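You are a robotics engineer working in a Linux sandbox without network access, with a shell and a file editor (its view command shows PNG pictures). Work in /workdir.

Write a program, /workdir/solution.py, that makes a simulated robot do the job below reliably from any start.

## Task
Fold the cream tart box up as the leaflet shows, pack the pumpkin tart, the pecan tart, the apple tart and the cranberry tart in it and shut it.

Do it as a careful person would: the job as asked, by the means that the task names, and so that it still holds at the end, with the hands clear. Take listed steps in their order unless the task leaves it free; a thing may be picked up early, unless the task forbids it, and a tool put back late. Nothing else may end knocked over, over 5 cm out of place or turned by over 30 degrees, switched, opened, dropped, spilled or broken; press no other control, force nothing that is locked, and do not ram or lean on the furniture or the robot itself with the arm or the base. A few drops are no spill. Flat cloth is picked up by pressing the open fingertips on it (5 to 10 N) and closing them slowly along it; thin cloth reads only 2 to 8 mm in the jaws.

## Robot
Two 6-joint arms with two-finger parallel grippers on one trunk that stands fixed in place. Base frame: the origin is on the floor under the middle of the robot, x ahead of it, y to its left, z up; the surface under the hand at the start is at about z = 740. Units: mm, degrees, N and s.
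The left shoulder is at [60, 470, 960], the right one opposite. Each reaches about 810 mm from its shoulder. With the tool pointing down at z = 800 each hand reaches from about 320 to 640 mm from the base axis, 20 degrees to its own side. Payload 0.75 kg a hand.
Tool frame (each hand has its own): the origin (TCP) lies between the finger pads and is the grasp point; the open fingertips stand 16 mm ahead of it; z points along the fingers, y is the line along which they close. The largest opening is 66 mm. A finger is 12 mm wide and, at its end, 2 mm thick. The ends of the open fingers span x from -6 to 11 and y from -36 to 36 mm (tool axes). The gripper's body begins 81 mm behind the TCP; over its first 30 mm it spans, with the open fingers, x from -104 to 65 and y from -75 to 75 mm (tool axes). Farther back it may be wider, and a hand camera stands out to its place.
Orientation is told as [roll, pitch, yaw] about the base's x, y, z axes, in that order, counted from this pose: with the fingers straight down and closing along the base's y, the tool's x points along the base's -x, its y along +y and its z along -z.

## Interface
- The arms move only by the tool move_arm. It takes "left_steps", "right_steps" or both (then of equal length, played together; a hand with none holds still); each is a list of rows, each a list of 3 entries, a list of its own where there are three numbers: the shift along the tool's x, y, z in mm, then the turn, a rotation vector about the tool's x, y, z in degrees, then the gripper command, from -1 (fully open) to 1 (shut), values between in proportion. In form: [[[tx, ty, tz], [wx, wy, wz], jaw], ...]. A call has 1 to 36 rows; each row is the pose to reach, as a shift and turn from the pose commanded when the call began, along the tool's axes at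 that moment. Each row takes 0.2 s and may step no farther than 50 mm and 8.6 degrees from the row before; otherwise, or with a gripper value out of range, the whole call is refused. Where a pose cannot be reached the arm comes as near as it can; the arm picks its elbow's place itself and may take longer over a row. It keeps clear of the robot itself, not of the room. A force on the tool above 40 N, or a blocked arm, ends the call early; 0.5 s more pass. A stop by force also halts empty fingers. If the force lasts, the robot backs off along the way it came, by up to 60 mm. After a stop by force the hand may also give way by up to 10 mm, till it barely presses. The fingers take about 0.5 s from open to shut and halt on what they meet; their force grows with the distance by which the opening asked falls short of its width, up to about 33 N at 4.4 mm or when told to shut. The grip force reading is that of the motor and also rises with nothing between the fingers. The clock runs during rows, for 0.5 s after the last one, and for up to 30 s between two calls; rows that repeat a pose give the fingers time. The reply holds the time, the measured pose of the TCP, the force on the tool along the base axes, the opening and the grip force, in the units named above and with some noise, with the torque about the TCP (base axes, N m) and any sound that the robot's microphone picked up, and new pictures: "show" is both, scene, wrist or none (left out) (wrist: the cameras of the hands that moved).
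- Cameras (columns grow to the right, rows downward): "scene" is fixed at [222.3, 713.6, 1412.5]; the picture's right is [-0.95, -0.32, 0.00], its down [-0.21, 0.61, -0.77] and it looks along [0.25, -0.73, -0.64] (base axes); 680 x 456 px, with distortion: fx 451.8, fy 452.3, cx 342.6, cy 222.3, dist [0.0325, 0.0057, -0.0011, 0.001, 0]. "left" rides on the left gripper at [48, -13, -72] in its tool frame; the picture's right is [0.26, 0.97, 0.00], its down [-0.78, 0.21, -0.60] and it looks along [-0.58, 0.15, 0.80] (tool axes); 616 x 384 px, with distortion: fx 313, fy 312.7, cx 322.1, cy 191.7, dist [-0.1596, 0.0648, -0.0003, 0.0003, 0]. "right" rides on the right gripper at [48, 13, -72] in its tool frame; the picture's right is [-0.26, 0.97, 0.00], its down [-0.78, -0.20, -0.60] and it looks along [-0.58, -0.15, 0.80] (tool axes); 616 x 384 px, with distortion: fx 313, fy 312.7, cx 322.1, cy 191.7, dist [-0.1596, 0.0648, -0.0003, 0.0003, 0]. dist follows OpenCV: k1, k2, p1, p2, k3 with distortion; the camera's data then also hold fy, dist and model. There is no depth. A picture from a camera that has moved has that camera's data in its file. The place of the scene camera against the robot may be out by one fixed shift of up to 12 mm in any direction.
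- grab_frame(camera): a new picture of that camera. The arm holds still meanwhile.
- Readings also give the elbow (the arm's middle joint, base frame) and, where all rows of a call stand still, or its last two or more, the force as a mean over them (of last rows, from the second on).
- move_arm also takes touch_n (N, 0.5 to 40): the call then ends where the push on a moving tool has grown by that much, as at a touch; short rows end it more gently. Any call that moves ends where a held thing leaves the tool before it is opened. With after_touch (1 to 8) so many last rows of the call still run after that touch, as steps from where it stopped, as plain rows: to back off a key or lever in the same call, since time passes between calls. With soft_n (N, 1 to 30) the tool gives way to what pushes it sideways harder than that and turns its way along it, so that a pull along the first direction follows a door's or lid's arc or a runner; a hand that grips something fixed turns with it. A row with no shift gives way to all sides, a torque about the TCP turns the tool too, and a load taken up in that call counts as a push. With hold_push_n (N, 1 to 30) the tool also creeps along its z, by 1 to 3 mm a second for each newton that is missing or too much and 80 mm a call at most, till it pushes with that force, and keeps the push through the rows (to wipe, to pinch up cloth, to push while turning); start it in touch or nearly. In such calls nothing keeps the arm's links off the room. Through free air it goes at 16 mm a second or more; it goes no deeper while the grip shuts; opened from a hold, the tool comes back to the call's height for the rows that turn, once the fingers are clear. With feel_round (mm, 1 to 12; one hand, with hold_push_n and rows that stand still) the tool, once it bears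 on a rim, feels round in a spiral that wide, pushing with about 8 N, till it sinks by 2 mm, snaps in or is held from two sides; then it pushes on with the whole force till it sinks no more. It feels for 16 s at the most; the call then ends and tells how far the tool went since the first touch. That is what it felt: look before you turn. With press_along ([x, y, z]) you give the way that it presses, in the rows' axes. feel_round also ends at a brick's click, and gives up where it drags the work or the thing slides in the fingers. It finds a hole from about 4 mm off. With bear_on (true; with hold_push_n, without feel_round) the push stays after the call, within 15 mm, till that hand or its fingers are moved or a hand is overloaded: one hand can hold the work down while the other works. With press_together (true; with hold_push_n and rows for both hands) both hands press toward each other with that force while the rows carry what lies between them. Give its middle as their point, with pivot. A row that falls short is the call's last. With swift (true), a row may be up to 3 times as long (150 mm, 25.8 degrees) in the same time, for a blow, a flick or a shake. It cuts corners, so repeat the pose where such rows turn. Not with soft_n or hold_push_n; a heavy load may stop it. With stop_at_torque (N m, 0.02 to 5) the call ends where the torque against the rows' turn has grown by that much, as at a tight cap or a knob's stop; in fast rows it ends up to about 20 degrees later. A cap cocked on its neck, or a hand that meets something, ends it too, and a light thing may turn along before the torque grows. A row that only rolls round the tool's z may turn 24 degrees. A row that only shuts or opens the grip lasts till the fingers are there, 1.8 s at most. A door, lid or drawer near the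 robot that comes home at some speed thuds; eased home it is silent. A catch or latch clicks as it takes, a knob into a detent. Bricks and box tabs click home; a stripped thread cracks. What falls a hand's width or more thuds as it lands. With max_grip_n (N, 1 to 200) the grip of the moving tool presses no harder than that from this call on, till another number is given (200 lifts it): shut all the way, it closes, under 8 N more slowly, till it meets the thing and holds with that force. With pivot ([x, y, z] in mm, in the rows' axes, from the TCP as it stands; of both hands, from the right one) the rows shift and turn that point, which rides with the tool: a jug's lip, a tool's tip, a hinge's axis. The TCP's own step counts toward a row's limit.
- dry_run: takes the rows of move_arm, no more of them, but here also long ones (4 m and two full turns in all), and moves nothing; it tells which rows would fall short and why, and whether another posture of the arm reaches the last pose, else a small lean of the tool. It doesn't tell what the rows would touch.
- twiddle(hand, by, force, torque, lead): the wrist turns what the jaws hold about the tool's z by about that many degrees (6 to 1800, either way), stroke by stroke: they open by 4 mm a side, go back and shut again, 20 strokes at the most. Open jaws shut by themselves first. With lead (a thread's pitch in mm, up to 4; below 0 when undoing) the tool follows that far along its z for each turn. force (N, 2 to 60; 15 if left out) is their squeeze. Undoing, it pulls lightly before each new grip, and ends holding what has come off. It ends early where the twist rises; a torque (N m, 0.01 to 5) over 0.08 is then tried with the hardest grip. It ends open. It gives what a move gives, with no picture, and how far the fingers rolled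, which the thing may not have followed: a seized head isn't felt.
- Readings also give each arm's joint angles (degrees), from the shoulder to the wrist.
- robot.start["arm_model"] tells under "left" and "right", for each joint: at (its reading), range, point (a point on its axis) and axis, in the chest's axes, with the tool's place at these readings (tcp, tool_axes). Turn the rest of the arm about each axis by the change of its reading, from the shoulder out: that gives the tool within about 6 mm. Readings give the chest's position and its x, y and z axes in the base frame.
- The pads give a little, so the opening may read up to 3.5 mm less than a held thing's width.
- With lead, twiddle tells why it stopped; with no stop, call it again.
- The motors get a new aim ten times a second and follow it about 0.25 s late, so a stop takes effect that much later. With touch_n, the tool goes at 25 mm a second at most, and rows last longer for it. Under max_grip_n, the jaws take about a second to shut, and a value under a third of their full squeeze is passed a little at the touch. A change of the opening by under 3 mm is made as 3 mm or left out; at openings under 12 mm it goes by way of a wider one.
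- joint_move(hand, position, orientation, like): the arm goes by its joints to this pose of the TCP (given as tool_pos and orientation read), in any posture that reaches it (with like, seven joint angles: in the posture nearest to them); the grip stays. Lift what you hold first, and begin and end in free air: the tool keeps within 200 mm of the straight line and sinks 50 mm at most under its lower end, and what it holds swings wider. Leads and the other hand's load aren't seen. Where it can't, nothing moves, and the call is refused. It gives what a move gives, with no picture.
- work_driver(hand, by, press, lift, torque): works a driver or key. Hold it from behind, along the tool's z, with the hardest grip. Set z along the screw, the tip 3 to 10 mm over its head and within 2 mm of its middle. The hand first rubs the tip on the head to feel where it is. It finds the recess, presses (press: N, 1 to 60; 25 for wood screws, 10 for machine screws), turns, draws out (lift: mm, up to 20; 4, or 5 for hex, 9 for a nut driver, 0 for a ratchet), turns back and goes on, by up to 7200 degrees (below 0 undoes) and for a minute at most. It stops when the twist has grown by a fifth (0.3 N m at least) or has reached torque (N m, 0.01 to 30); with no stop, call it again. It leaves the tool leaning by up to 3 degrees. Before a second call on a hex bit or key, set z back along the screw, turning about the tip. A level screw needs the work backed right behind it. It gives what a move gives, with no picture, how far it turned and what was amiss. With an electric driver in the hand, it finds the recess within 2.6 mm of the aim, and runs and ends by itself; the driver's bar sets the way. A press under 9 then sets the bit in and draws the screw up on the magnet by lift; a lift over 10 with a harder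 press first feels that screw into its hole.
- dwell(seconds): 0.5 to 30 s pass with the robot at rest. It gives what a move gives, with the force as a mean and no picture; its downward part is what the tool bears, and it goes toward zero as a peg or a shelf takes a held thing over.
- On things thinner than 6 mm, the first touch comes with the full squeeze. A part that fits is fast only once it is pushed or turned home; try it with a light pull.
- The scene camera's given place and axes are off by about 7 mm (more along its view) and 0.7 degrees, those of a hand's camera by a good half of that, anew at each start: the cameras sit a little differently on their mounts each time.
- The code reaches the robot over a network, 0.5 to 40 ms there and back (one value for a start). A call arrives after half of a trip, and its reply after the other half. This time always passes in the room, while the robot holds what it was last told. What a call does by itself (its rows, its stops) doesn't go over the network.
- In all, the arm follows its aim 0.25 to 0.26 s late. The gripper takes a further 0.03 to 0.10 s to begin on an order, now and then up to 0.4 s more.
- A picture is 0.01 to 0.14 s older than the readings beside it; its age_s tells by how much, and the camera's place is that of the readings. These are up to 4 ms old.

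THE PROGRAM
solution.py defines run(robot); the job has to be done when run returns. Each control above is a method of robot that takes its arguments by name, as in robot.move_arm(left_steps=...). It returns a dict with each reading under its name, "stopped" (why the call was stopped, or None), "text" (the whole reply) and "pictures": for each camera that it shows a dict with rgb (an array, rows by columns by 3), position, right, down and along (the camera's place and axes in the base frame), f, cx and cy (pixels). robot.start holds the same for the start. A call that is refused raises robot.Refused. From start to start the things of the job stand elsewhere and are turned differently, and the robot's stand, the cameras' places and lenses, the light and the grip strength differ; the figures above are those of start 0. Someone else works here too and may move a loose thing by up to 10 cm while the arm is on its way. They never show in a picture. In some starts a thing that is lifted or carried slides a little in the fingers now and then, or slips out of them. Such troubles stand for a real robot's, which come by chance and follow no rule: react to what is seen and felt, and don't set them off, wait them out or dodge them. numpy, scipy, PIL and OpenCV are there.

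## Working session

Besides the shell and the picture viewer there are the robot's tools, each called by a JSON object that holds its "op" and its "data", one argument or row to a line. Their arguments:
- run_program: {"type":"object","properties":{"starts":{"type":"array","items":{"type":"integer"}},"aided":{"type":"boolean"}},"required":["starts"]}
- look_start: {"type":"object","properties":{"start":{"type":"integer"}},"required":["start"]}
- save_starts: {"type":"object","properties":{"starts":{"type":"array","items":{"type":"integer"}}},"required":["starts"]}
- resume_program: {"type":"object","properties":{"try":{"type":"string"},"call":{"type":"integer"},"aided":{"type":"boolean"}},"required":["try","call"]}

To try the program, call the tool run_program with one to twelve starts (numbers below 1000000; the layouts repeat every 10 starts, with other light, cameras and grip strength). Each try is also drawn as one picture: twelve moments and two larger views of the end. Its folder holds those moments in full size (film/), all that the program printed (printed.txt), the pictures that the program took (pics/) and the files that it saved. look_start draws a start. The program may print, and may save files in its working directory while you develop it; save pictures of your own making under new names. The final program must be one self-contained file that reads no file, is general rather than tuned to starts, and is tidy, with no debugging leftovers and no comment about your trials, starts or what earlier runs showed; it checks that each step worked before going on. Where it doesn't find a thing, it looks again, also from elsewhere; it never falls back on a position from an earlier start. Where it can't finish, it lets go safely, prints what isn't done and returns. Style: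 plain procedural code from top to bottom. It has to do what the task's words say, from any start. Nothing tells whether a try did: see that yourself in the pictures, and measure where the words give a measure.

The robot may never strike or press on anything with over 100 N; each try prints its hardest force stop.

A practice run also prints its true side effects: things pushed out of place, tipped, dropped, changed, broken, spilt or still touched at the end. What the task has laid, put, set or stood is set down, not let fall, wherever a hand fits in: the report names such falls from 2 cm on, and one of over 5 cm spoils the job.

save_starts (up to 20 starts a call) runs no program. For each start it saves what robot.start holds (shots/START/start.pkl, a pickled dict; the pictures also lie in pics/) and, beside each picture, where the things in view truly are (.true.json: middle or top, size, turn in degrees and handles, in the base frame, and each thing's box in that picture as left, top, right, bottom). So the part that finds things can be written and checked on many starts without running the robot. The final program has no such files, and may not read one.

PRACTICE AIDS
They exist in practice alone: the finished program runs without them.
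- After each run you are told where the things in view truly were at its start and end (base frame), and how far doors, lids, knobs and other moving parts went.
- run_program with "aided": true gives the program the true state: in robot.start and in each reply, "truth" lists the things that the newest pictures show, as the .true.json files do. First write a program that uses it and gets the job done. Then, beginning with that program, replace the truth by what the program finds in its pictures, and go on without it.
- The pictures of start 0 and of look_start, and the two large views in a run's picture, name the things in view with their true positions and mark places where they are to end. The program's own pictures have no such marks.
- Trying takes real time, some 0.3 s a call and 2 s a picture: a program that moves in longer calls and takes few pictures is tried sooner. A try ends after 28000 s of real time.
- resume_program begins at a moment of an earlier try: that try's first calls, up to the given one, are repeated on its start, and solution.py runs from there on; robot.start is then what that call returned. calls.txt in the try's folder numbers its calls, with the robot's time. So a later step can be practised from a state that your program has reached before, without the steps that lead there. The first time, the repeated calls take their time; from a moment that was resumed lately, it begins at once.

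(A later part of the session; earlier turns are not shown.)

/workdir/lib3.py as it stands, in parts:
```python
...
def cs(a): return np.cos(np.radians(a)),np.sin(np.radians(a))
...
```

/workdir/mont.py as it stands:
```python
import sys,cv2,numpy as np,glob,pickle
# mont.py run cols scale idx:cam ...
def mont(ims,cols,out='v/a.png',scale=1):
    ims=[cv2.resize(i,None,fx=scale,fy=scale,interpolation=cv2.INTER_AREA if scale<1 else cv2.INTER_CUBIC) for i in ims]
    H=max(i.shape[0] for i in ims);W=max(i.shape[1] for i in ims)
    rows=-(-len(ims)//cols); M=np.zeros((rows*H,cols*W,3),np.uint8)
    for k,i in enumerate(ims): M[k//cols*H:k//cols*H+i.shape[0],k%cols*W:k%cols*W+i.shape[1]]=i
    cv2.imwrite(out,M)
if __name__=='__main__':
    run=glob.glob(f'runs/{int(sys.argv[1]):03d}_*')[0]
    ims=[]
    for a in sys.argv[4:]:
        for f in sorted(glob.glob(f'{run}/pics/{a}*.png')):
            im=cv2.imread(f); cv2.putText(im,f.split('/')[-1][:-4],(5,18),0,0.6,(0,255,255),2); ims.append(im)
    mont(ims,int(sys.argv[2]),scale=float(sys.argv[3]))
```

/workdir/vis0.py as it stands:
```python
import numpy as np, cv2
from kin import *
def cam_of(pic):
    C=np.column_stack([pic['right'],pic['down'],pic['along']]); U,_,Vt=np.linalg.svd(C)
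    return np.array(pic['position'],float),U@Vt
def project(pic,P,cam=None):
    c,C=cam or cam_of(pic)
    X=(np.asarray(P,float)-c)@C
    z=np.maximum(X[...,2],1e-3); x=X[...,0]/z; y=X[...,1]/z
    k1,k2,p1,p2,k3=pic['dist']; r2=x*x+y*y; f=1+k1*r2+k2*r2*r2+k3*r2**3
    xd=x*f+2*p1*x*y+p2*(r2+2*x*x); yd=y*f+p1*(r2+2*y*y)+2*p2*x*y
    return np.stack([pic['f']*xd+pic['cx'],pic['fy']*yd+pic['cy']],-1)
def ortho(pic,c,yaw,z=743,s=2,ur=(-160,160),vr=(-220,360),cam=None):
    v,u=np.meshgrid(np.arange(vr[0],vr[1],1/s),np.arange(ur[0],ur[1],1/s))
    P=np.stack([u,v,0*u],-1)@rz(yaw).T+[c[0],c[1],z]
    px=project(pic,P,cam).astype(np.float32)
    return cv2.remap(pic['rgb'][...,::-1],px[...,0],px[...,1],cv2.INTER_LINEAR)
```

```bash
cd /workdir; cat geo.py; cat lib3.py
```

```text
import numpy as np
from kin import *
TABLE=740.; Z=np.array([0,0,1.])
def _panels():
    P={'floor':(None,(0,0),(0,1),[(-81.5,-81.5),(81.5,-81.5),(81.5,81.5),(-81.5,81.5)])}
    sym=lambda pts:pts+[(-u,v) for u,v in pts[::-1]]
    P['front wall']=('floor',(0,-81.5),(0,-1),sym([(82.7,-81.5),(82.7,-132.5)]))
    P['wall top']=('front wall',(0,-132.5),(0,-1),sym([(78.5,-132.5),(78.5,-138.7)]))
    P['inner wall']=('wall top',(0,-138.7),(0,-1),sym([(78.5,-138.7),(75.6,-187.2)]))
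    P['back wall']=('floor',(0,81.5),(0,1),sym([(81.4,81.5),(81.4,134)]))
    P['lid']=('back wall',(0,134),(0,1),sym([(77.7,134),(77.7,286)]))
    P['lid flap']=('lid',(0,286),(0,1),sym([(72.5,286),(60.5,328.9)]))
    for s,n in ((-1,'left'),(1,'right')):
        P[n+' side']=('floor',(s*81.5,0),(s,0),[(s*81.5,-78),(s*132.2,-78),(s*132.2,78),(s*81.5,78)])
        for t,m in ((-1,'front'),(1,'back')):
            P[f'{n} {m} ear']=(n+' side',(s*107,t*78),(0,t),[(s*u,t*v) for u,v in ((84.5,78),(130.3,78),(130.3,117.1),(120.3,137.2),(84.5,137.2))])
        P[n+' lid wing']=('lid',(s*77.7,215),(s,0),[(s*u,v) for u,v in ((77.7,139.5),(85.8,141.6),(94.9,147.6),(106.3,161.2),(119.8,186.2),(119.9,262.7),(77.7,279.4))])
    return {k:(p,np.array([*h,0.]),np.array([*o,0.]),np.array([(u,v,0.) for u,v in poly])) for k,(p,h,o,poly) in P.items()}
PANELS=_panels()
def turn(axis,deg):
    x,y,z=axis; K=np.array([[0,-z,y],[z,0,-x],[-y,x,0]]); a=np.radians(deg)
    return np.eye(3)+np.sin(a)*K+(1-np.cos(a))*K@K
def fold(box,ang):
    """rigid map (R,t) from flat blank coordinates to the world for every panel; box=(x,y,yaw)"""
    T={}
    for n,(par,h,o,poly) in PANELS.items():
        if par is None: T[n]=(rz(box[2]),np.array([box[0],box[1],TABLE+1.5])); continue
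        R,t=T[par]; Q=turn(np.cross(o,Z),ang.get(n,0.)); T[n]=(R@Q,t+R@(h-Q@h))
    return T
def solid(R,t,lo,hi):
    lo,hi=np.array(lo,float),np.array(hi,float); return R,t+R@((lo+hi)/2),(hi-lo)/2
def panel_solids(T,skip=()):
    return [solid(*T[n],poly.min(0)-1.5*Z,poly.max(0)+1.5*Z) for n,(_,_,_,poly) in PANELS.items() if n not in skip]
def gap(P,solids):
    if not solids: return 1e3
    R,c,h=(np.array(a) for a in zip(*solids))
    d=np.abs(np.einsum('sij,spi->spj',R,P[None]-c[:,None]))-h[:,None]
    return (np.linalg.norm(np.maximum(d,0),axis=2)+np.minimum(d.max(2),0)).min()
PARTS=[((-20,-76,-97),(20,76,-71)),((-32,-36,-200),(32,36,-95)),((-112,-22,-135),(-20,22,-88))]
def parts(h):
    s=SG[h]; return PARTS+[((20,s*13-22,-100),(65,s*13+22,-68))]
def _shell(lo,hi,step=22):
    g=[np.linspace(a,b,int(np.ceil((b-a)/step))+1) for a,b in zip(lo,hi)]
    P=np.stack(np.meshgrid(*g),-1).reshape(-1,3)
    return P[((P==lo)|(P==hi)).sum(1)>=2]
BODY={h:np.vstack([_shell(*b) for b in parts(h)]) for h in SH}
DEPTH=np.array([0,2,4,7,10,14,18,23,28,34,40,50,60,72,85.])
def finger(w,side):
    d=DEPTH; e=np.minimum(d,45); xs=(-3-.31*e,8+.22*e)
    return np.vstack([np.column_stack([x,side*y,16-d]) for x,y in ((xs[0],w/2+0*d),(xs[1],w/2+0*d),(xs[0],w/2+2+.38*e),(xs[1],w/2+2+.38*e))])
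def fingers(w): return np.vstack([finger(w,1),finger(w,-1)])
def hand_solids(h,p,R,w):
    S=[solid(R,p,*b) for b in parts(h)]
    for s in (-1,1):
        for d0,d1 in ((0,15),(15,35),(35,87)):
            e=min(d1,45); ys=sorted((s*w/2,s*(w/2+2+.38*e))); S.append(solid(R,p,(-3-.31*e,ys[0],16-d1),(8+.22*e,ys[1],16-d0)))
    return S
PLATFORM=solid(np.eye(3),np.zeros(3),(-300,-900,795),(190,900,832))
import numpy as np, cv2, time, json, pickle, os, sys
from kin import *
from vis0 import *
np.set_printoptions(suppress=True,precision=1,linewidth=170)
class S: pass
st = S()
HANDS=('left','right')
CAL={'left':(np.array([-0.3,0.51,-0.59,-0.22,-1.99,5.39]),np.array([-11.48,-0.34,-0.51])),
     'right':(np.array([0.21,0,-0.21,0.17,-2.29,4.14]),np.array([-7.45,-1.01,0.22]))}
CO=np.array([.65,.125,.14,.4,.3,.5])
FR=np.array([.12,.70,.37,.1,.27,.1])
def frames(h,q):
    s=SG[h]; A0=rz(s*q[0]); A=A0@ry(q[1]); e=SH[h]+A@[60,0,300]; B=A@ry(q[2]); w=e+B@[0,0,L2]
    B2=B@rz(s*q[3]); B3=B2@ry(q[4]); R=B3@rz(s*q[5])
    ax=np.array([[0,0,s],A0[:,1],A0[:,1],s*B[:,2],B2[:,1],s*R[:,2]]); pt=np.array([SH[h],SH[h],e,w,w,w])
    return ax,pt,e,w,R
def grav(h,q):
    ax,pt,e,w,R=frames(h,q); g=np.array([0,0,-9.81e-3])
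    ms=[((SH[h]+e)/2+(e-SH[h])*.15,.8,2),((e+w)/2,.75,3),(w+R@[-8,0,80],.8,6)]
    return np.array([sum(np.dot(ax[j],np.cross(c-pt[j],m*g)) for c,m,k in ms if j<k) for j in range(6)])
def droop(h,q,tau=0):
    G=grav(h,q)
    return np.array([0,.137,.11,1.,.4,0])*G+[0,.18,0,0,0,0], np.array([.12,.17,0,.15,.25,.2])+np.array([0,.092,.13,0,0,0])*np.abs(G-tau)
def sag(h,q): return droop(h,q)[0]
def qmeas(h,r=None):
    r=r or st.last; q=q6(r[h+'_joint angles']); return q
def true(h,r=None):
    p,R=fk(h,qmeas(h,r)+CAL[h][0]); return p+CAL[h][1],R
def qof(h,p,R,near=None):
    q=ik(h,np.asarray(p)-CAL[h][1],R,near); 
    return None if q is None else q-CAL[h][0]
def init(robot,state=None):
    sys.stdout=open('out.txt','w',buffering=1)
    st.robot=robot; st.last=robot.start; st.log=[]; st.ncall=0
    st.bias={h:np.zeros(6) for h in HANDS}; st.s={h:np.zeros(6) for h in HANDS}
    st.des={h:true(h) for h in HANDS}; st.qd={h:qmeas(h) for h in HANDS}
    st.cmd={h:fk(h,qmeas(h)-sag(h,qmeas(h))) for h in HANDS}
    st.force={h:np.zeros(3) for h in HANDS}; st.jaw={h:-1. for h in HANDS}; st.box=(np.array([425,19.3,740.]),13.2)
    if state:
        run,n=state; d=[d for d in pickle.load(open(f'/workdir/runs/{run}/log.pkl','rb')) if d['n']==n][-1]
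        for k,v in d['st'].items(): setattr(st,k,v)
        st.ncall=n
    rec(robot.start,'start')
def sync(h,p,R,near=None):
    q=qof(h,p,R,near); s=np.sign(q-qmeas(h)); pc,Rc=fk(h,q-sag(h,q)+droop(h,q)[1]*s)
    r=st.last=st.robot.joint_move(hand=h,position=pc.tolist(),orientation=ori_of(Rc).tolist(),like=np.insert(q,2,0).tolist()); st.ncall+=1
    st.cmd[h]=(pc,Rc); st.des[h]=(np.array(p,float),R); st.qd[h]=q; st.s[h]=s; st.force[h]=np.zeros(3); rec(r,'sync')
    if np.abs(qmeas(h)-q).max()>2 or r['stopped']: print('  !! sync off',h,q,qmeas(h),r['stopped'])
def ang(Ra,Rb): return np.degrees(Rot.from_matrix(Ra.T@Rb).magnitude())
def lerp(a,b,t):
    return (a[0]+(b[0]-a[0])*t, a[1]@Rot.from_rotvec(Rot.from_matrix(a[1].T@b[1]).as_rotvec()*t).as_matrix(), a[2]+(b[2]-a[2])*t, a[3]+(b[3]-a[3])*t)
def torque(h,q,F):
    ax,pt,e,w,R=frames(h,q); return np.cross(ax,w+R[:,2]*(L3+16)-pt)@F/1000
def play(paths, step=25., turn=6., show=None, hold=0, tag='', fstep=4., press=None, **kw):
    cur={h:st.des[h]+(st.jaw[h],st.force[h]) for h in paths}
    rows={h:[] for h in paths}
    for i in range(max(len(p) for p in paths.values())):
        nxt={}
        for h in paths:
            w=(tuple(paths[h][i]) if i<len(paths[h]) else ())+(None,)*4
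            nxt[h]=tuple(c if v is None else np.array(v,float) for v,c in zip(w,cur[h]))
        n=max(1,*[int(np.ceil(max(np.linalg.norm(nxt[h][0]-cur[h][0])/step, ang(nxt[h][1],cur[h][1])/turn,np.linalg.norm(nxt[h][3]-cur[h][3])/fstep)-1e-6)) for h in paths])
        for h in paths: rows[h]+= [lerp(cur[h],nxt[h],k/n) for k in range(1,n+1)]
        cur=nxt
    cmds={}
    for h in paths:
        rows[h]+=[rows[h][-1]]*hold; cmds[h]=[]; qp=st.qd[h]; s=st.s[h]; vp=qp+CO*torque(h,qp,st.force[h])
        for p,R,j,F in rows[h]:
            q=qof(h,p,R,qp)
            if q is None or (q<LO).any() or (q>HI).any(): raise RuntimeError(f'unreachable {tag} {h} {p} {reach(h,p,R)} {q}')
            if np.abs(q-qp).max()>25: print('  fast joint',tag,h,q,qp)
            tau=torque(h,q,F); v=q+CO*tau; s=np.clip(s+(v-vp)/.12,-1,1); s=np.where((np.abs(tau)>1.5)&(F[2]<-10),np.sign(tau),s); qp=q; vp=v; sg,fr=droop(h,q,tau)
            cmds[h].append(fk(h,v-sg+fr*s)+(float(j),q,s))
    N=len(rows[h])
    for a in range(0,N,36):
        args={}
        for h in paths:
            p0,Rc=st.cmd[h]
            args[h+'_steps']=[[(Rc.T@(p-p0)).tolist(), Rot.from_matrix(Rc.T@R).as_rotvec(degrees=True).tolist(), float(np.clip(j,-1,1))] for p,R,j,q,s in cmds[h][a:a+36]]
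        if press: args.update(hold_push_n=press,press_along=(Rc.T@[0,0,-1.]).tolist())
        if show and a+36>=N: args['show']=show
        r=st.last=st.robot.move_arm(**args,**kw); st.ncall+=1
        short=[l for l in r['text'].split('\n') if 'out of reach' in l or 'sound' in l.lower() or 'heard' in l]
        for h in paths:
            k=min(a+36,N)-1; p,R,j,q,s=cmds[h][k]; st.cmd[h]=(p,R); st.jaw[h]=j; st.qd[h]=q; st.s[h]=s; st.des[h]=rows[h][k][:2]; st.force[h]=rows[h][k][3]
            if r['stopped'] or any('out of reach' in l for l in short): st.cmd[h]=fk(h,qmeas(h)-sag(h,qmeas(h))); st.des[h]=true(h); st.qd[h]=qmeas(h); st.s[h]=0*s; st.force[h]=np.zeros(3)
        rec(r,tag)
        if r['stopped'] or short: print('  !!',tag,r['stopped'],short)
        if r['stopped'] or any('out of reach' in l for l in short):
            if 'touch_n' not in kw: raise RuntimeError('stopped')
            break
    return r
def rec(r,tag=''):
    import copy
    d=dict(r); d['tag']=tag; d['n']=st.ncall
    d['st']=copy.deepcopy({k:getattr(st,k) for k in ('cmd','des','qd','s','jaw','bias','box','force')})
    d['state']={k:st.last[k] for k in st.last if k.startswith(('left_','right_'))}
    st.log.append(d)
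def save(): pickle.dump(st.log,open('log.pkl','wb'))
def go(h,p=None,R=None,jaw=None,F=None,**kw): return play({h:[(p,R,jaw,F)]},**kw)
def grab(c,tag=''):
    r=st.robot.grab_frame(camera=c); st.ncall+=1; rec(r,tag); return r
def B(*p): return st.box[0]+rz(st.box[1])@np.array(p if len(p)==3 else p[0],float)
def D(*p): return rz(st.box[1])@np.array(p if len(p)==3 else p[0],float)
def inB(P): return (np.asarray(P)-st.box[0])@rz(st.box[1])
def jaw_of(w): return 1-2*w/66.
def at(P,R,local,jaw=None,F=None): return (np.asarray(P)-R@np.asarray(local,float),R,jaw,F)
def lowtip(R,y):
    """tool-frame corner of the finger at y that is lowest"""
    c=[np.array([x,y+np.sign(y)*dy,16.]) for x in (-3,8) for dy in (0,2)] if y else [np.array([x,dy,16.]) for x in (-3,8) for dy in (-2,2)]
    return min(c,key=lambda c:(R@c)[2])
def angles(r=None):
    r=r or st.last; t=r.get('truth') or []
    sh=lambda n:''.join(w[0] for w in n.split()[3:]).upper()
    b=[x for x in t if x['name']=='cream tart box']
    return ' '.join(sorted(f"{sh(x['name'])}={x['now']:.1f}" for x in t if 'now' in x and abs(x['now'])>.45))+(f" box {b[0]['centre']} y{b[0]['yaw']:.0f} t{b[0]['tilt']}" if b else '')
def rep(h,local,tag='',box=False):
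    p,R=true(h); pd,Rd=st.des[h]; f=lambda v:','.join(f'{x:.1f}' for x in v)
    a=angles()
    print(st.ncall,tag,h[0],f(inB(p+R@local)),'e',f((p+R@local-pd-Rd@local)@rz(st.box[1])),'F',','.join(f'{x:.0f}' for x in np.array(st.last[h+'_force'])@rz(st.box[1])),a if box else a.split(' box')[0])
def boxtruth():
    b=[x for x in st.last['truth'] if x['name']=='cream tart box'][0]
    st.box=(np.array(b['centre'][:2]+[740.]),b['yaw'])
def guard(f):
    def run(robot):
        try: f(robot)
        except Exception:
            import traceback; traceback.print_exc(file=sys.stdout)
        save()
    return run
def hinge(n):
    a=[x['now'] for x in st.last['truth'] if x['name']=='cream tart box '+n]
    return a[0] if a else None
def dwell(t):
    st.last=st.robot.dwell(seconds=t); st.ncall+=1; rec(st.last,'dwell')
def cs(a): return np.cos(np.radians(a)),np.sin(np.radians(a))
def want(ok,msg=''):
    if not ok: raise RuntimeError('failed '+msg)

def resync(h,d=(0,0,0)): sync(h,st.des[h][0]+d,st.des[h][1],st.qd[h])
def drag(h,Rb,pt,goal,yaw,N=5,jaw=-1):
    """Rb: tool axes in box frame"""
    for it in range(4):
        boxtruth(); R=lambda:rz(st.box[1])@Rb; c=lowtip(R(),0); c[1]=0
        if np.linalg.norm(st.box[0][:2]-goal)<3 and abs(st.box[1]-yaw)<1.5: break
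        w=at(B(*pt,40),R(),c,jaw)
        if it==0: sync(h,*w[:2])
        play({h:[w,at(B(*pt,12),R(),c,jaw)]}); play({h:[at(B(*pt,3),R(),c)]},step=5,hold=6,press=N)
        p0=B(*pt,3); st.box=(np.array([*goal,740.]),yaw); F=unit(B(*pt,3)-p0)*N*.8
        play({h:[(None,None,None,F),at(B(*pt,3),R(),c,None,F)]},step=6,turn=2,hold=1,press=N); rep(h,c,'drag',True)
        play({h:[(None,None,None,[0,0,0]),at(B(*pt,40),R(),c)]}); resync(h); rep(h,c,'up',True)
    boxtruth()
```

```bash
cd /workdir; cat lib4.py
```

```text
from lib3 import *
import lib3, itertools
from geo import *
OTHER={'left':'right','right':'left'}
SHORT=lambda n:''.join(w[0] for w in n.split()).upper()
def start(robot,state=None,ang=None):
    init(robot,state); st.ang=dict(ang or {}); st.pose=np.array([*st.box[0][:2],st.box[1]]); st.solids=[PLATFORM]; st.tilt=0; st.things={}
    if state:
        for d in pickle.load(open(f'/workdir/runs/{state[0]}/log.pkl','rb')):
            if d['n']<=state[1]: see(d)
    else: see(robot.start)
    see()
def see(r=None):
    for t in (r or st.last).get('truth') or []:
        st.things[t['name']]=t
        if 'now' in t: st.ang[t['name'][15:]]=t['now']
        if t['name']=='cream tart box': st.pose=np.array([*t['centre'][:2],t['yaw']],float); st.tilt=t['tilt']
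    st.box=(np.array([*st.pose[:2],TABLE]),st.pose[2])
def say(tag,h=None,only=None):
    see(); s=''
    if h:
        p,R=true(h); pd,Rd=st.des[h]; f=lambda v,k=0:','.join(f'{x:.{k}f}' for x in v)
        s=f"{h[0]} tip {f(inB(p+R[:,2]*16))} e {f((p+R[:,2]*16-pd-Rd[:,2]*16)@rz(st.pose[2]),1)} F {f(np.array(st.last[h+'_force'])@rz(st.pose[2]))} w{st.last[h+'_opening']:.0f}"
    now={t['name'][15:] for t in st.last.get('truth') or []}
    print(st.ncall,f"{st.last['time_s']:.0f}s",tag,s,'|',' '.join(f"{SHORT(n)}={a:.0f}{'' if n in now else '?'}" for n,a in st.ang.items() if abs(a)>1 and (only is None or SHORT(n) in only.split())),'| %.0f,%.0f,%.0f'%tuple(st.pose),f't{st.tilt}' if st.tilt else '')
def arm_margin(h,p,R,near=None):
    q=qof(h,p,R,near)
    if q is None: return -100-reach(h,p,R)+600,None
    return min(603-reach(h,p-CAL[h][1],R),3*(np.minimum(q-LO,HI-q).min()-1),1.5*(abs(q[4])-12)),q
def judge(h,way,others=(),floor=True):
    """way: [(p,R,w,solids for fingers, solids for body)] -> least margin in mm"""
    m=30.; q=None
    for p,R,w,Sf,Sb in way:
        a,q2=arm_margin(h,p,R,q); m=min(m,a)
        if q2 is None: return m
        if q is not None and np.abs(q2-q).max()>100: return -50
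        q=q2
    if m<0: return m
    for p,R,w,Sf,Sb in way:
        Pb=BODY[h]@R.T+p; Pf=fingers(w)@R.T+p
        m=min(m,Pb[:,2].min()-TABLE,gap(Pb,Sb+st.solids),gap(Pf,st.solids),2*gap(Pf,Sf),gap(np.vstack([Pb,Pf]),list(others))-8)
        if m<-5: break
    return m
def why(h,way,others):
    out={}; q=None
    for i,(p,R,w,Sf,Sb) in enumerate(way):
        q=qof(h,p,R,q); Pb=BODY[h]@R.T+p; Pf=fingers(w)@R.T+p
        d=dict(reach=603-reach(h,p-CAL[h][1],R),table=Pb[:,2].min()-TABLE,body=gap(Pb,Sb),room=gap(np.vstack([Pb,Pf]),st.solids),finger=2*gap(Pf,Sf),other=gap(np.vstack([Pb,Pf]),list(others))-8)
        if q is not None: l=np.minimum(q-LO,HI-q); d[f'q{l.argmin()+1}']=3*(l.min()-1); d['sing']=1.5*(abs(q[4])-12)
        for k,v in d.items():
            if v<15 and v<out.get(k,(99,))[0]: out[k]=(round(v),i)
    return out
def best(options,tag=''):
    """options: iterable of (cost, label, hand, way, others)"""
    top=None
    for cost,label,h,way,others in sorted(options,key=lambda o:o[0]):
        if top and 30-cost<=top[0]: break
        m=judge(h,way,others)
        if top is None or m-cost>top[0]: top=(m-cost,m,label,h,way); top_others=others
    print('   plan',tag,top[3],tuple(x if isinstance(x,str) else round(float(x)) for x in top[2]),f'margin {top[1]:.0f}',why(*top[3:],top_others) if top[1]<15 else '')
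    if top[1]<0: raise RuntimeError('no plan '+tag)
    return top[2:]
def swept(h,way): return [s for p,R,w,*_ in way+[(above(h,*x[:2]),*x[1:]) for x in (way[0],way[-1])] for s in hand_solids(h,p,R,w)]
def hinge_frame(name,ang=None):
    par,h,o,poly=PANELS[name]; R,t=fold(st.pose,ang or st.ang)[par]
    return t+R@h,R@o,R@np.cross(o,Z),R[:,2]
def across(o,a,n,out,along,flip):
    """tool pointing along -n, closing across the hinge; body leaning outward and along the hinge; returns R and the side of the outer finger"""
    R=tool(-n,y=o*flip); R=turn(o,along)@R
    return turn(a,-out)@R
def rest_on(R,w,side,P):
    """TCP that puts the lowest corner of this fingertip at height P[2], with the tip's middle over P"""
    F=finger(w,side) if side else fingers(w); F=F[F[:,2]==16]@R.T
    mid=R@[2.5,side*w/2,16]; return np.array([P[0]-mid[0],P[1]-mid[1],P[2]-F[:,2].min()])
def touch(name,ang,flat,R,w,side,face=-1):
    """TCP with this finger against a face of the panel (-1: outer), its tip near the flat point"""
    Q,t=fold(st.pose,ang)[name]; poly=PANELS[name][3]
    F=(finger(w,side) if side else fingers(w))-[2.5,side*w/2,16]
    F=np.vstack([F,(F[1:]+F[:-1])[np.diff(F[:,2])<0]/2])
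    L=F@R.T@Q+[*flat,0]; inside=((L[:,:2]>=poly.min(0)[:2]-.5)&(L[:,:2]<=poly.max(0)[:2]+.5)).all(1)
    lift=1.5-(face*L[inside,2]).min()
    return t+Q@[*flat,face*lift]-R@[2.5,side*w/2,16]
def rise(h,z=TABLE+110,back=0):
    p,R=st.des[h]; p=p-R[:,2]*back; up=max(0,z-(p+R[:,2]*16)[2])
    for k in (0,.2,.4,.7,1):
        q=p+Z*up+k*up*unit((SH[h]-p)*[1,1,0])
        if arm_margin(h,q,R,st.qd[h])[0]>0: break
    play({h:[(p,R,None,[0,0,0]),(q,R)]},step=35)
def above(h,p,R,z=TABLE+110):
    up=max(0,z-(p+R[:,2]*16)[2])
    for k in (0,.2,.4,.7,1):
        q=p+Z*up+k*up*unit((SH[h]-p)*[1,1,0])
        if arm_margin(h,q,R)[0]>3: break
    return q
def park(h):
    s=-SG[h]; sync(h,np.array([360,s*330,960.]),tool([.3,-.2*s,-1],x=[-1,.5*s,0]))
def clear(h,p,R):
    g=OTHER[h]; q0,q1=qmeas(h),qof(h,p,R); S=hand_solids(g,*true(g),66)
    return min(gap(np.vstack([BODY[h],fingers(66)])@Rq.T+pq,S) for pq,Rq in (fk(h,q0+(q1-q0)*f+CAL[h][0]) for f in np.linspace(0,1,7)))
def enter(h,p,R,w,z=TABLE+110):
    if getattr(st,'held',None)!=OTHER[h] and min(clear(h,above(h,p,R,z),R),clear(h,p,R))<30: park(OTHER[h])
    sync(h,above(h,p,R,z),R)
    play({h:[(None,None,jaw_of(w)),(p+Z*15,R)]},step=35)
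def plan_hold(h,way_of_other,spots,skip=()):
    T=fold(st.pose,st.ang); S=panel_solids(T,('floor',)+tuple(skip)); others=swept(OTHER[h],way_of_other); opts=[]
    for k,(u,v) in enumerate(spots):
        P=B(u,v,3); az0=np.degrees(np.arctan2(*(SH[h]-P)[1::-1]))
        for daz in (0,-25,25,-50,50):
            for lean in (10,20,30,38,45):
                for roll in (0,-40,40,90,-90):
                    d=rz(az0+daz)[:,0]; z=-Z*cs(lean)[0]-d*cs(lean)[1]; R=tool(z,x=d)@rz(roll)
                    opts.append((2*k+abs(daz)/25+lean/10+abs(roll)/40,(u,v,daz,lean,roll),h,[(rest_on(R,0,0,P),R,0,S,S)],others))
    return best(opts,'hold')[2][0][:2]
def hold(h,p,R,N=25):
    enter(h,p,R,0); play({h:[(p+2*Z,R),(p,R,None,-N*Z)]},step=8,hold=1,fstep=7); st.held=h
def let_go(h):
    if getattr(st,'held',None)==h: st.held=None
    play({h:[(None,None,None,[0,0,0])]},fstep=13) if st.force[h].any() else 0
    rise(h,TABLE+120)
def pick(name,width,spots,hands=HANDS,top=32,tilt=2.7,N=10,gap0=63):
    c,o,a,n=hinge_frame(name); opts=[]
    S=panel_solids(fold(st.pose,st.ang)); Sf=panel_solids(fold(st.pose,st.ang),[k for k in PANELS if abs(fold(st.pose,st.ang)[k][0][2,2])>.97])
    for h,(k,s),along,flip in itertools.product(hands,enumerate(spots),(0,-10,10,-20,20,-30,30),(1,-1)):
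        P=c+a*s+o*(width-62)+Z*1.5; way=[]
        for out,w in ((tilt,66),(tilt,60),(tilt-top/2,58),(tilt-top,56)):
            R=across(o,a,n,out,along,flip); way.append((rest_on(R,w,-flip,P),R,w,Sf,S))
        opts.append((2*k+abs(along)/3,(s,along,flip),h,way,()))
    label,h,way=best(opts,'pick '+name)
    s,along,flip=label
    def I(out,w,j=None,F=None,z=0): R=across(o,a,n,out,along,flip); return rest_on(R,w,-flip,c+a*s+o*(width-gap0+(66-w)/2)+Z*(1.5+z)),R,j,F
    tq=lambda:np.dot(st.last[h+'_wrist_torque'],a)
    def T(t): say(t+' tq %.2f tilt %.1f ff %.0f'%(tq(),np.degrees(np.arcsin(-flip*true(h)[1][2,1])),st.last[h+'_finger_force']),h)
    out=3.2; enter(h,*I(out,66)[:2],66,TABLE+60); play({h:[I(out,66,z=3)]},step=8); play({h:[I(out,66,None,-26*Z)]},hold=1); T('pressed')
    while tq()>-.25 and out>0: out-=.3+max(tq(),0)*.8; play({h:[I(out,66)]})
    T(f'sweep {out:.1f}')
    play({h:[I(out,66,1)]},max_grip_n=N); T('grip'); w=st.last[h+'_opening']
    play({h:[I(-13,w)]},turn=3,hold=2); T('turn')
    play({h:[I(-8,w),I(-3,66,-1),I(out,66)]},turn=3); T('back')
    play({h:[I(out,66,1)]},max_grip_n=N); T('grip'); w=st.last[h+'_opening']
    play({h:[I(-top,w)]},turn=4,hold=4); T('turn')
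    play({h:[I(-top+8,w)]},turn=4); play({h:[(None,None,jaw_of(min(66,w+8)),[0,0,0])]},max_grip_n=200,fstep=13); let_go(h); say('picked')
    return h
def plan_side(name,top,hands=HANDS):
    c,o,a,n=hinge_frame(name); sg=PANELS[name][2][0]; opts=[]
    fam=[k for k in PANELS if k==name or PANELS[k][0]==name]
    for h,v,out,along,flip in itertools.product(hands,(-40,40),(30,25),(0,-12,12,-24,24,-36,36),(1,-1)):
        R=across(o,a,n,out,along,flip); way=[]
        for th,r in ((0,60),(0,45),(22,42),(35,39),(50,37),(65,36),(80,36),(95,36),(110,36),(122,36),(top,36)):
            ang={**st.ang,name:max(th,st.ang[name])}; T=fold(st.pose,ang)
            p=touch(name,ang,(sg*(81.5+r),v),R,66,flip) if th else rest_on(R,66,flip,B(sg*(81.5+r),v,.5))
            Sf=panel_solids(T,fam+['floor','front wall','back wall']); way.append((p,R,66,Sf,panel_solids(T),T[name][0][:,2]*min(6.5,th/8)))
        opts.append((abs(along)/6+(30-out),(v,out,along,flip),h,[w[:5] for w in way],()))
        st.extra[(h,v,out,along,flip)]=way
    label,h,way=best(opts,'fold '+name)
    return h,label,st.extra[(h,*label)]
st.extra={}
def fold_side(name,top=132,hands=HANDS):
    see(); h,label,way=plan_side(name,top,hands); g=OTHER[h]; sg=PANELS[name][2][0]; v=-np.sign(label[0])
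    sync(h,above(h,*way[0][:2]),way[0][1]); hold(g,*plan_hold(g,way,[(sg*25,v*35),(sg*10,v*45),(-sg*10,v*50),(-sg*30,v*50)])); say('hold',g)
    h,label,way=plan_side(name,top,[h])
    enter(h,*way[0][:3]); play({h:[w[:2] for w in way[:2]]},step=6,hold=1); say('under',h)
    play({h:[(*w[:2],None,w[5]) for w in way[2:]]},step=8,hold=2); say('over',h)
    dwell(8); say('held',h)
    play({h:[(*w[:2],None,w[5]*.3) for w in way[-2:3:-1]]},step=14); rise(h); say('rest',h)
    return g
def plan_ear(name,top,hands=HANDS):
    side,hp,o,_=PANELS[name]; opts=[]; a0=st.ang.get(name,0); c,out,a,n=hinge_frame(side); away=D(o); sg=np.sign(hp[0])
    for h,lean,tilt,yaw,flip in itertools.product(hands,(28,20,12,4,36,42),(8,0,-8,-16),(0,20),(1,-1)):
        R=turn(np.cross(Z,away),lean)@rz(yaw*sg*o[1])@across(out,a,n,tilt,0,flip); way=[]
        for th in [a0-18]+list(np.linspace(a0+5,top,9)):
            ang={**st.ang,name:th}
            if 0<th<110: ang[side]=max(ang[side],82)
            T=fold(st.pose,ang); p=touch(name,ang,(sg*103,o[1]*(78+46)),R,66,flip)
            way.append((p,R,66,panel_solids(T,[name,'floor','front wall','back wall']),panel_solids(T),T[name][0][:,2]*np.clip(th/35,0,2.5)))
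        opts.append((abs(lean-28)/4+(8-tilt)/2+yaw/20,(lean,tilt,yaw,flip),h,[w[:5] for w in way],())); st.extra[(h,lean,tilt,yaw,flip)]=way
    label,h,way=best(opts,'fold '+name)
    return h,st.extra[(h,*label)]
def do_ear(h,way,wait=3):
    enter(h,*way[0][:3]); play({h:[way[0][:2]]+[(*w[:2],None,w[5]) for w in way[1:4]]},step=10); say('early',h)
    play({h:[(*w[:2],None,w[5]) for w in way[4:]]},step=10,hold=2); say('over',h)
    dwell(wait); play({h:[(*w[:2],None,w[5]*0) for w in way[-2:4:-1]]},step=14); rise(h); say('rest',h)
def carry(name,goal,hands=HANDS,spots=(0,-40,40),depth=28):
    """grip a raised wall and move the box to the goal pose"""
    see(); par,hp,o,poly=PANELS[name]; here=st.pose.copy(); opts=[]
    for h,(k,s),along,flip in itertools.product(hands,enumerate(spots),(0,-12,12,-24,24,-36,36),(1,-1)):
        way=[]
        for f in (0,.5,1):
            T=fold(here+f*(np.array(goal)-here),st.ang); Q,t=T[name]
            R=turn(Q[:,2],along)@tool(-Q@o,y=flip*Q[:,2]); P=t+Q@(hp+o*(51-depth)+np.cross(o,Z)*s)
            way.append((P-R@[2.5,0,16],R,30 if f==0 else 3,panel_solids(T,[k for k in PANELS if k==name or PANELS[k][0]==name]),panel_solids(T)))
        opts.append((k+abs(along)/6,(s,along,flip),h,way,()))
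    label,h,way=best(opts,'carry')
    p,R=way[0][:2]; enter(h,p-R[:,2]*25,R,30); play({h:[(p,R)]},step=12); play({h:[(None,None,1)]},hold=1); say('gripped',h)
    play({h:[w[:2] for w in way[1:]]},step=10,turn=3,hold=2); say('moved',h)
    play({h:[(None,None,jaw_of(30))]},hold=1); rise(h,back=30); say('left')
    return h
FRONT=('front wall','wall top','inner wall')
def plan_raise(hands=HANDS):
    c,o,a,n=hinge_frame('front wall'); opts=[]; w=30; a0=np.array([st.ang[k] for k in FRONT])
    for h,u,out,along,flip in itertools.product(hands,(0,),(30,25),(0,-12,12,-24,24),(1,-1)):
        R=across(o,a,n,out,along,flip); way=[]
        for th,r,f in ((None,62,0),(None,44,0),((8,10,5),42,1),((22,15,10),40,2),((42,20,15),38,3),((64,22,18),36,3),((84,25,22),36,4),((92,35,32),36,4),((92,46,44),36,5),((92,54,52),36,5)):
            ang={**st.ang,**dict(zip(FRONT,a0 if th is None else np.maximum(th,a0)))}; T=fold(st.pose,ang)
            p=touch('inner wall',ang,(u,-138.7-r),R,w,flip) if th else rest_on(R,w,flip,B(u,-138.7-r,.5))
            way.append((p,R,w,panel_solids(T,FRONT+('floor','left front ear','right front ear')),panel_solids(T),T['inner wall'][0][:,2]*f))
        opts.append((abs(along)/6+(30-out),(u,out,along,flip),h,[x[:5] for x in way],())); st.extra[(h,u,out,along,flip)]=way
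    label,h,way=best(opts,'raise front')
    return h,st.extra[(h,*label)]
def raise_front(h,way):
    only='FW WT IW LS RS LFE RFE'
    enter(h,*way[0][:3]); play({h:[w[:2] for w in way[:2]]},step=6,hold=1); say('under',h,only)
    for k in (slice(2,4),slice(4,7),slice(7,9),slice(9,10)): play({h:[(*w[:2],None,w[5]) for w in way[k]]},step=8); say('raise',h,only)
    dwell(3); play({h:[(*w[:2],None,w[5]*0) for w in way[-2:4:-1]]},step=14); rise(h,TABLE+130); say('rest',h,only)
def plan_roll(hands=HANDS):
    c,o,a,n=hinge_frame('front wall'); opts=[]; a0=np.array([st.ang[k] for k in FRONT])
    for h,out,along,flip in itertools.product(hands,(20,10,30),(0,-12,12,-24,24,-34,34),(1,-1)):
        way=[]; a1=np.array([84,38,16.])
        for th,k,f in [(a0-[12,5,5],1,0),(a0,1,0),((a0+a1)/2,1,1.5),(a1,1,2.5),((85,46,26),1,3),((86,54,36),.8,4),((87,60,46),.6,4.5),((88,66,56),.4,5),((89,72,66),.2,5),((90,78,74),0,5),((90,84,82),0,5)]:
            R=across(o,a,n,out*k,along,flip); ang={**st.ang,**dict(zip(FRONT,th))}; T=fold(st.pose,ang)
            Q,t=T['inner wall']; tip=t+Q@[0,-138.7-35,-1.5]; back=np.dot(tip-c,-o)+1.5; roll=th[1]+th[2]
            w=66 if roll<80 else back/cs(out*k)[0]+(12 if roll<100 else 5 if roll<115 else 0)
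            p=touch('inner wall',ang,(0,-138.7-35),R,w,-flip)
            way.append((p,R,w,panel_solids(T,FRONT+('floor','left front ear','right front ear')),panel_solids(T),(Q[:,2]*f if roll<115 else -Z*4*np.sin(np.radians(roll))-o*2)))
        opts.append((abs(along)/6+abs(20-out)/5,(out,along,flip),h,[x[:5] for x in way],())); st.extra[(h,out,along,flip)]=way
    label,h,way=best(opts,'roll front')
    return h,st.extra[(h,*label)]
def roll_front(h,way):
    only='FW WT IW LS RS LFE RFE'
    enter(h,*way[0][:3],TABLE+130); play({h:[way[0][:2]]})
    for k in [slice(1,4)]+[slice(i,i+1) for i in range(4,11)]: play({h:[(*w[:2],jaw_of(w[2]),w[5]) for w in way[k]]},step=6,turn=3); say('roll',h,only)
    r=play({h:[(None,None,1)]},hold=2,show='both'); say('squeeze',h,only)
    play({h:[(None,None,jaw_of(35),[0,0,0])]},hold=2); say('open',h,only); rise(h,back=40); say('rest',h)
```

```bash
cd /workdir; ls runs/043_start0 runs/043_start0/pics runs/043_start0/film; cat runs/043_start0/out.txt; cat o.sh; cat m.py; ls start0 start0/pics; cat kin.py
```

```text
runs/043_start0:
calls.txt
film
film.png
log.pkl
out.txt
pics
printed.txt
solution.py

runs/043_start0/film:
00_511s.png
01_511s.png
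02_538s.png
03_538s.png
04_553s.png
05_553s.png
06_571s.png
07_571s.png
08_573s.png
09_573s.png
10_573s.png
11_573s.png

runs/043_start0/pics:
197_scene.json
197_scene.png
209_right.json
209_right.png
209_scene.json
209_scene.png
212_scene.json
212_scene.png
156 553s start  | RBE=80 LBE=83 RS=76 LS=80 IW=9 LFE=86 WT=32 RFE=86 FW=58 | 380,99,16 
   plan roll front right (10, 12, 1) margin 28 
160 561s roll r tip -3,-93,76 e -0.6,-0.3,-1.7 F -4,-4,1 w66 | RS=76 LS=80 IW=10 LFE=92 WT=36 RFE=94 FW=88 | 380,99,16 
161 562s roll r tip -2,-82,69 e 0.0,1.4,1.5 F -4,-4,3 w66 | RS=77 LS=80 IW=15 LFE=98 WT=43 RFE=102 FW=92 | 380,99,16 
162 563s roll r tip -2,-73,61 e 0.4,-2.9,3.1 F -7,-8,8 w50 | RS=79 LS=81 IW=33 LFE=98 WT=43 RFE=104 FW=92 | 380,99,16 
163 564s roll r tip -1,-68,57 e 1.2,-1.9,9.1 F -8,-7,9 w43 | RS=82 LS=81 IW=44 LFE=98 WT=44 RFE=105 FW=92 | 380,99,16 
164 565s roll r tip 1,-63,54 e 3.6,1.3,16.2 F -10,-10,16 w36 | RS=83 LS=82 IW=48 LFE=98 WT=46 RFE=105 FW=91 | 380,99,16 
165 566s roll r tip 2,-63,52 e 4.1,3.9,23.1 F -13,-12,22 w35 | RS=84 LS=82 IW=53 LFE=98 WT=44 RFE=105 FW=91 | 380,99,16 
166 568s roll r tip 2,-66,52 e 5.6,4.6,28.9 F -16,-15,26 w29 | RS=84 LS=83 IW=60 LFE=97 WT=41 RFE=104 FW=91 | 381,100,16 
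167 569s roll r tip 3,-69,52 e 6.3,5.5,33.3 F -5,-5,19 w22 | RS=85 LS=83 IW=70 LFE=96 WT=38 RFE=102 FW=91 | 381,100,16 
168 571s squeeze r tip 1,-74,51 e 8.5,0.6,32.2 F -10,-9,21 w12 | RS=86 LS=84 IW=99 LFE=96? WT=29 RFE=95 FW=91 | 383,101,17 
169 572s open r tip 2,-68,53 e 9.0,6.8,33.7 F -1,1,13 w35 | RS=82 LS=82 IW=69 LFE=96? WT=37 RFE=90 FW=85 | 383,101,17 
170 573s rest r tip -15,-75,111 e 0.2,-0.6,1.3 F 1,0,-1 w35 | RBE=80 LBE=83 RS=76 LS=80 IW=51 LFE=96? WT=32 RFE=86 FW=58 | 383,101,17 
#!/bin/bash
r=$(ls -d /workdir/runs/* | tail -1); echo $r; cat $r/out.txt
import sys,cv2,pickle,glob,numpy as np
from mont import mont
# m.py cols scale [run] : all pictures (or those of calls n) of a run's log
args=sys.argv[1:]; cols=int(args[0]); scale=float(args[1]); rest=args[2:]
run=sorted(glob.glob('runs/*'))[-1]
if rest and rest[0][0]=='r': run=glob.glob(f'runs/{int(rest[0][1:]):03d}_*')[0]; rest=rest[1:]
L=pickle.load(open(run+'/log.pkl','rb')); ims=[]
for d in L:
    for c,p in d['pictures'].items():
        if (not rest and d['tag']!='start') or str(d['n']) in rest or f"{d['n']}{c[0]}" in rest or (c[0] in rest and d['tag']!='start'):
            im=(255*(p['rgb'][...,::-1]/255.)**.75).astype(np.uint8).copy(); cv2.putText(im,f"{d['n']} {c} {d['tag']}",(5,20),0,.7,(0,255,255),2); ims.append(im)
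mont(ims,cols,scale=scale); print(len(ims))
start0:
pics

start0/pics:
000_left.json
000_left.png
000_right.json
000_right.png
000_scene.json
000_scene.png
import numpy as np
from scipy.spatial.transform import Rotation as Rot
R0 = np.diag([-1., 1., -1.])
def rot_of(o): return Rot.from_euler('xyz', o, degrees=True).as_matrix() @ R0
def ori_of(R): return Rot.from_matrix(R @ R0.T).as_euler('xyz', degrees=True)
def rx(a): a=np.radians(a); c,s=np.cos(a),np.sin(a); return np.array([[1,0,0],[0,c,-s],[0,s,c]])
def ry(a): a=np.radians(a); c,s=np.cos(a),np.sin(a); return np.array([[c,0,s],[0,1,0],[-s,0,c]])
def rz(a): a=np.radians(a); c,s=np.cos(a),np.sin(a); return np.array([[c,-s,0],[s,c,0],[0,0,1]])
def unit(v): v=np.asarray(v,float); return v/np.linalg.norm(v)
SH={'left':np.array([60,470,960.]),'right':np.array([60,-470,960.])}
SG={'left':-1,'right':1}
L1,L2,L3,BEND=np.hypot(300,60),300.,199.8,np.degrees(np.arctan2(60,300))
LO=np.array([-175,-104,2,-175,-105,-175.]); HI=np.array([175,70,178,175,126,175.])
def q6(q7): return np.delete(np.asarray(q7,float),2)
def fk(h,q,full=False):
    s=SG[h]
    A=rz(s*q[0])@ry(q[1]); e=SH[h]+A@[60,0,300]
    B=A@ry(q[2]); w=e+B@[0,0,L2]
    R=B@rz(s*q[3])@ry(q[4])@rz(s*q[5])
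    p=w+R[:,2]*L3
    return (p,R,e,w) if full else (p,R)
def ik(h,p,R,near=None):
    s=SG[h]; w=np.asarray(p)-R[:,2]*L3-SH[h]
    r=np.hypot(w[0],w[1]); d=np.linalg.norm(w)
    c=(d*d-L1*L1-L2*L2)/(2*L1*L2)
    if abs(c)>1: return None
    el=np.degrees(np.arccos(c))
    a=np.degrees(np.arctan2(r,w[2])-np.arctan2(L2*np.sin(np.radians(el)),L1+L2*c))
    q1=s*np.degrees(np.arctan2(w[1],w[0])); q2=a-BEND; q3=el+BEND
    M=(rz(s*q1)@ry(q2+q3)).T@R
    q5=np.degrees(np.arccos(np.clip(M[2,2],-1,1)))
    q4=s*np.degrees(np.arctan2(M[1,2],M[0,2])); q7=s*np.degrees(np.arctan2(M[2,1],-M[2,0]))
    A=np.array([q1,q2,q3,q4,q5,q7])
    if near is not None:
        wrap=lambda x:(x+180)%360-180
        Bq=np.array([q1,q2,q3,wrap(q4+180),-q5,wrap(q7+180)])
        if np.abs(Bq-near).sum()<np.abs(A-near).sum(): return Bq
    return A
def reach(h,p,R): return np.linalg.norm(np.asarray(p)-R[:,2]*L3-SH[h])
def tool(z,x=None,y=None):
    z=unit(z)
    if x is not None:
        x=unit(x-z*np.dot(x,z)); return np.column_stack([x,np.cross(z,x),z])
    y=unit(y-z*np.dot(y,z)); return np.column_stack([np.cross(y,z),y,z])
```

View /workdir/runs/043_start0/film.png

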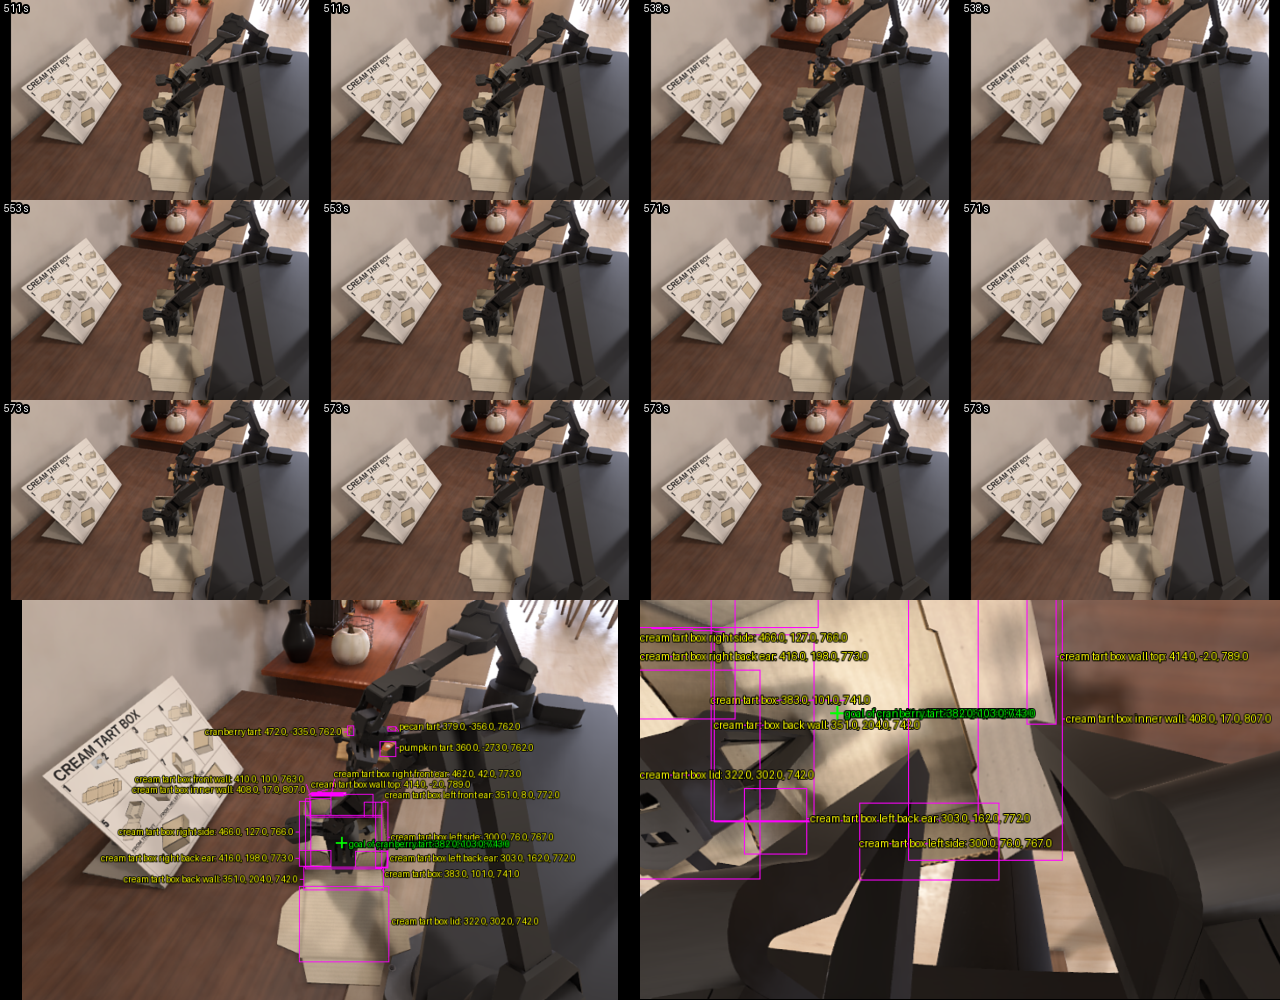

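View /workdir/runs/043_start0/pics/209_right.png

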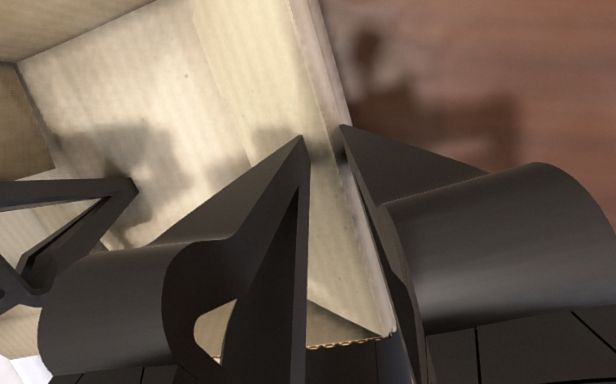

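```bash
cd /workdir; python - <<'E'
s=open('lib4.py').read()
s=s.replace("w=66 if roll<80 else back/cs(out*k)[0]+(12 if roll<100 else 5 if roll<115 else 0)","w=66 if roll<80 else back/cs(out*k)[0]+(14 if roll<115 else 10 if roll<130 else 6 if roll<145 else 3)")
s=s.replace("((85,46,26),1,3),((86,54,36),.8,4),((87,60,46),.6,4.5),((88,66,56),.4,5),((89,72,66),.2,5),((90,78,74),0,5),((90,84,82),0,5)]","((84,46,26),1,3),((84,54,36),.8,4),((85,60,46),.6,4.5),((86,66,56),.4,5),((87,72,66),.2,5),((88,78,74),0,5),((89,84,82),0,5)]")
open('lib4.py','w').write(s)
E
```

```text
(no output)
```

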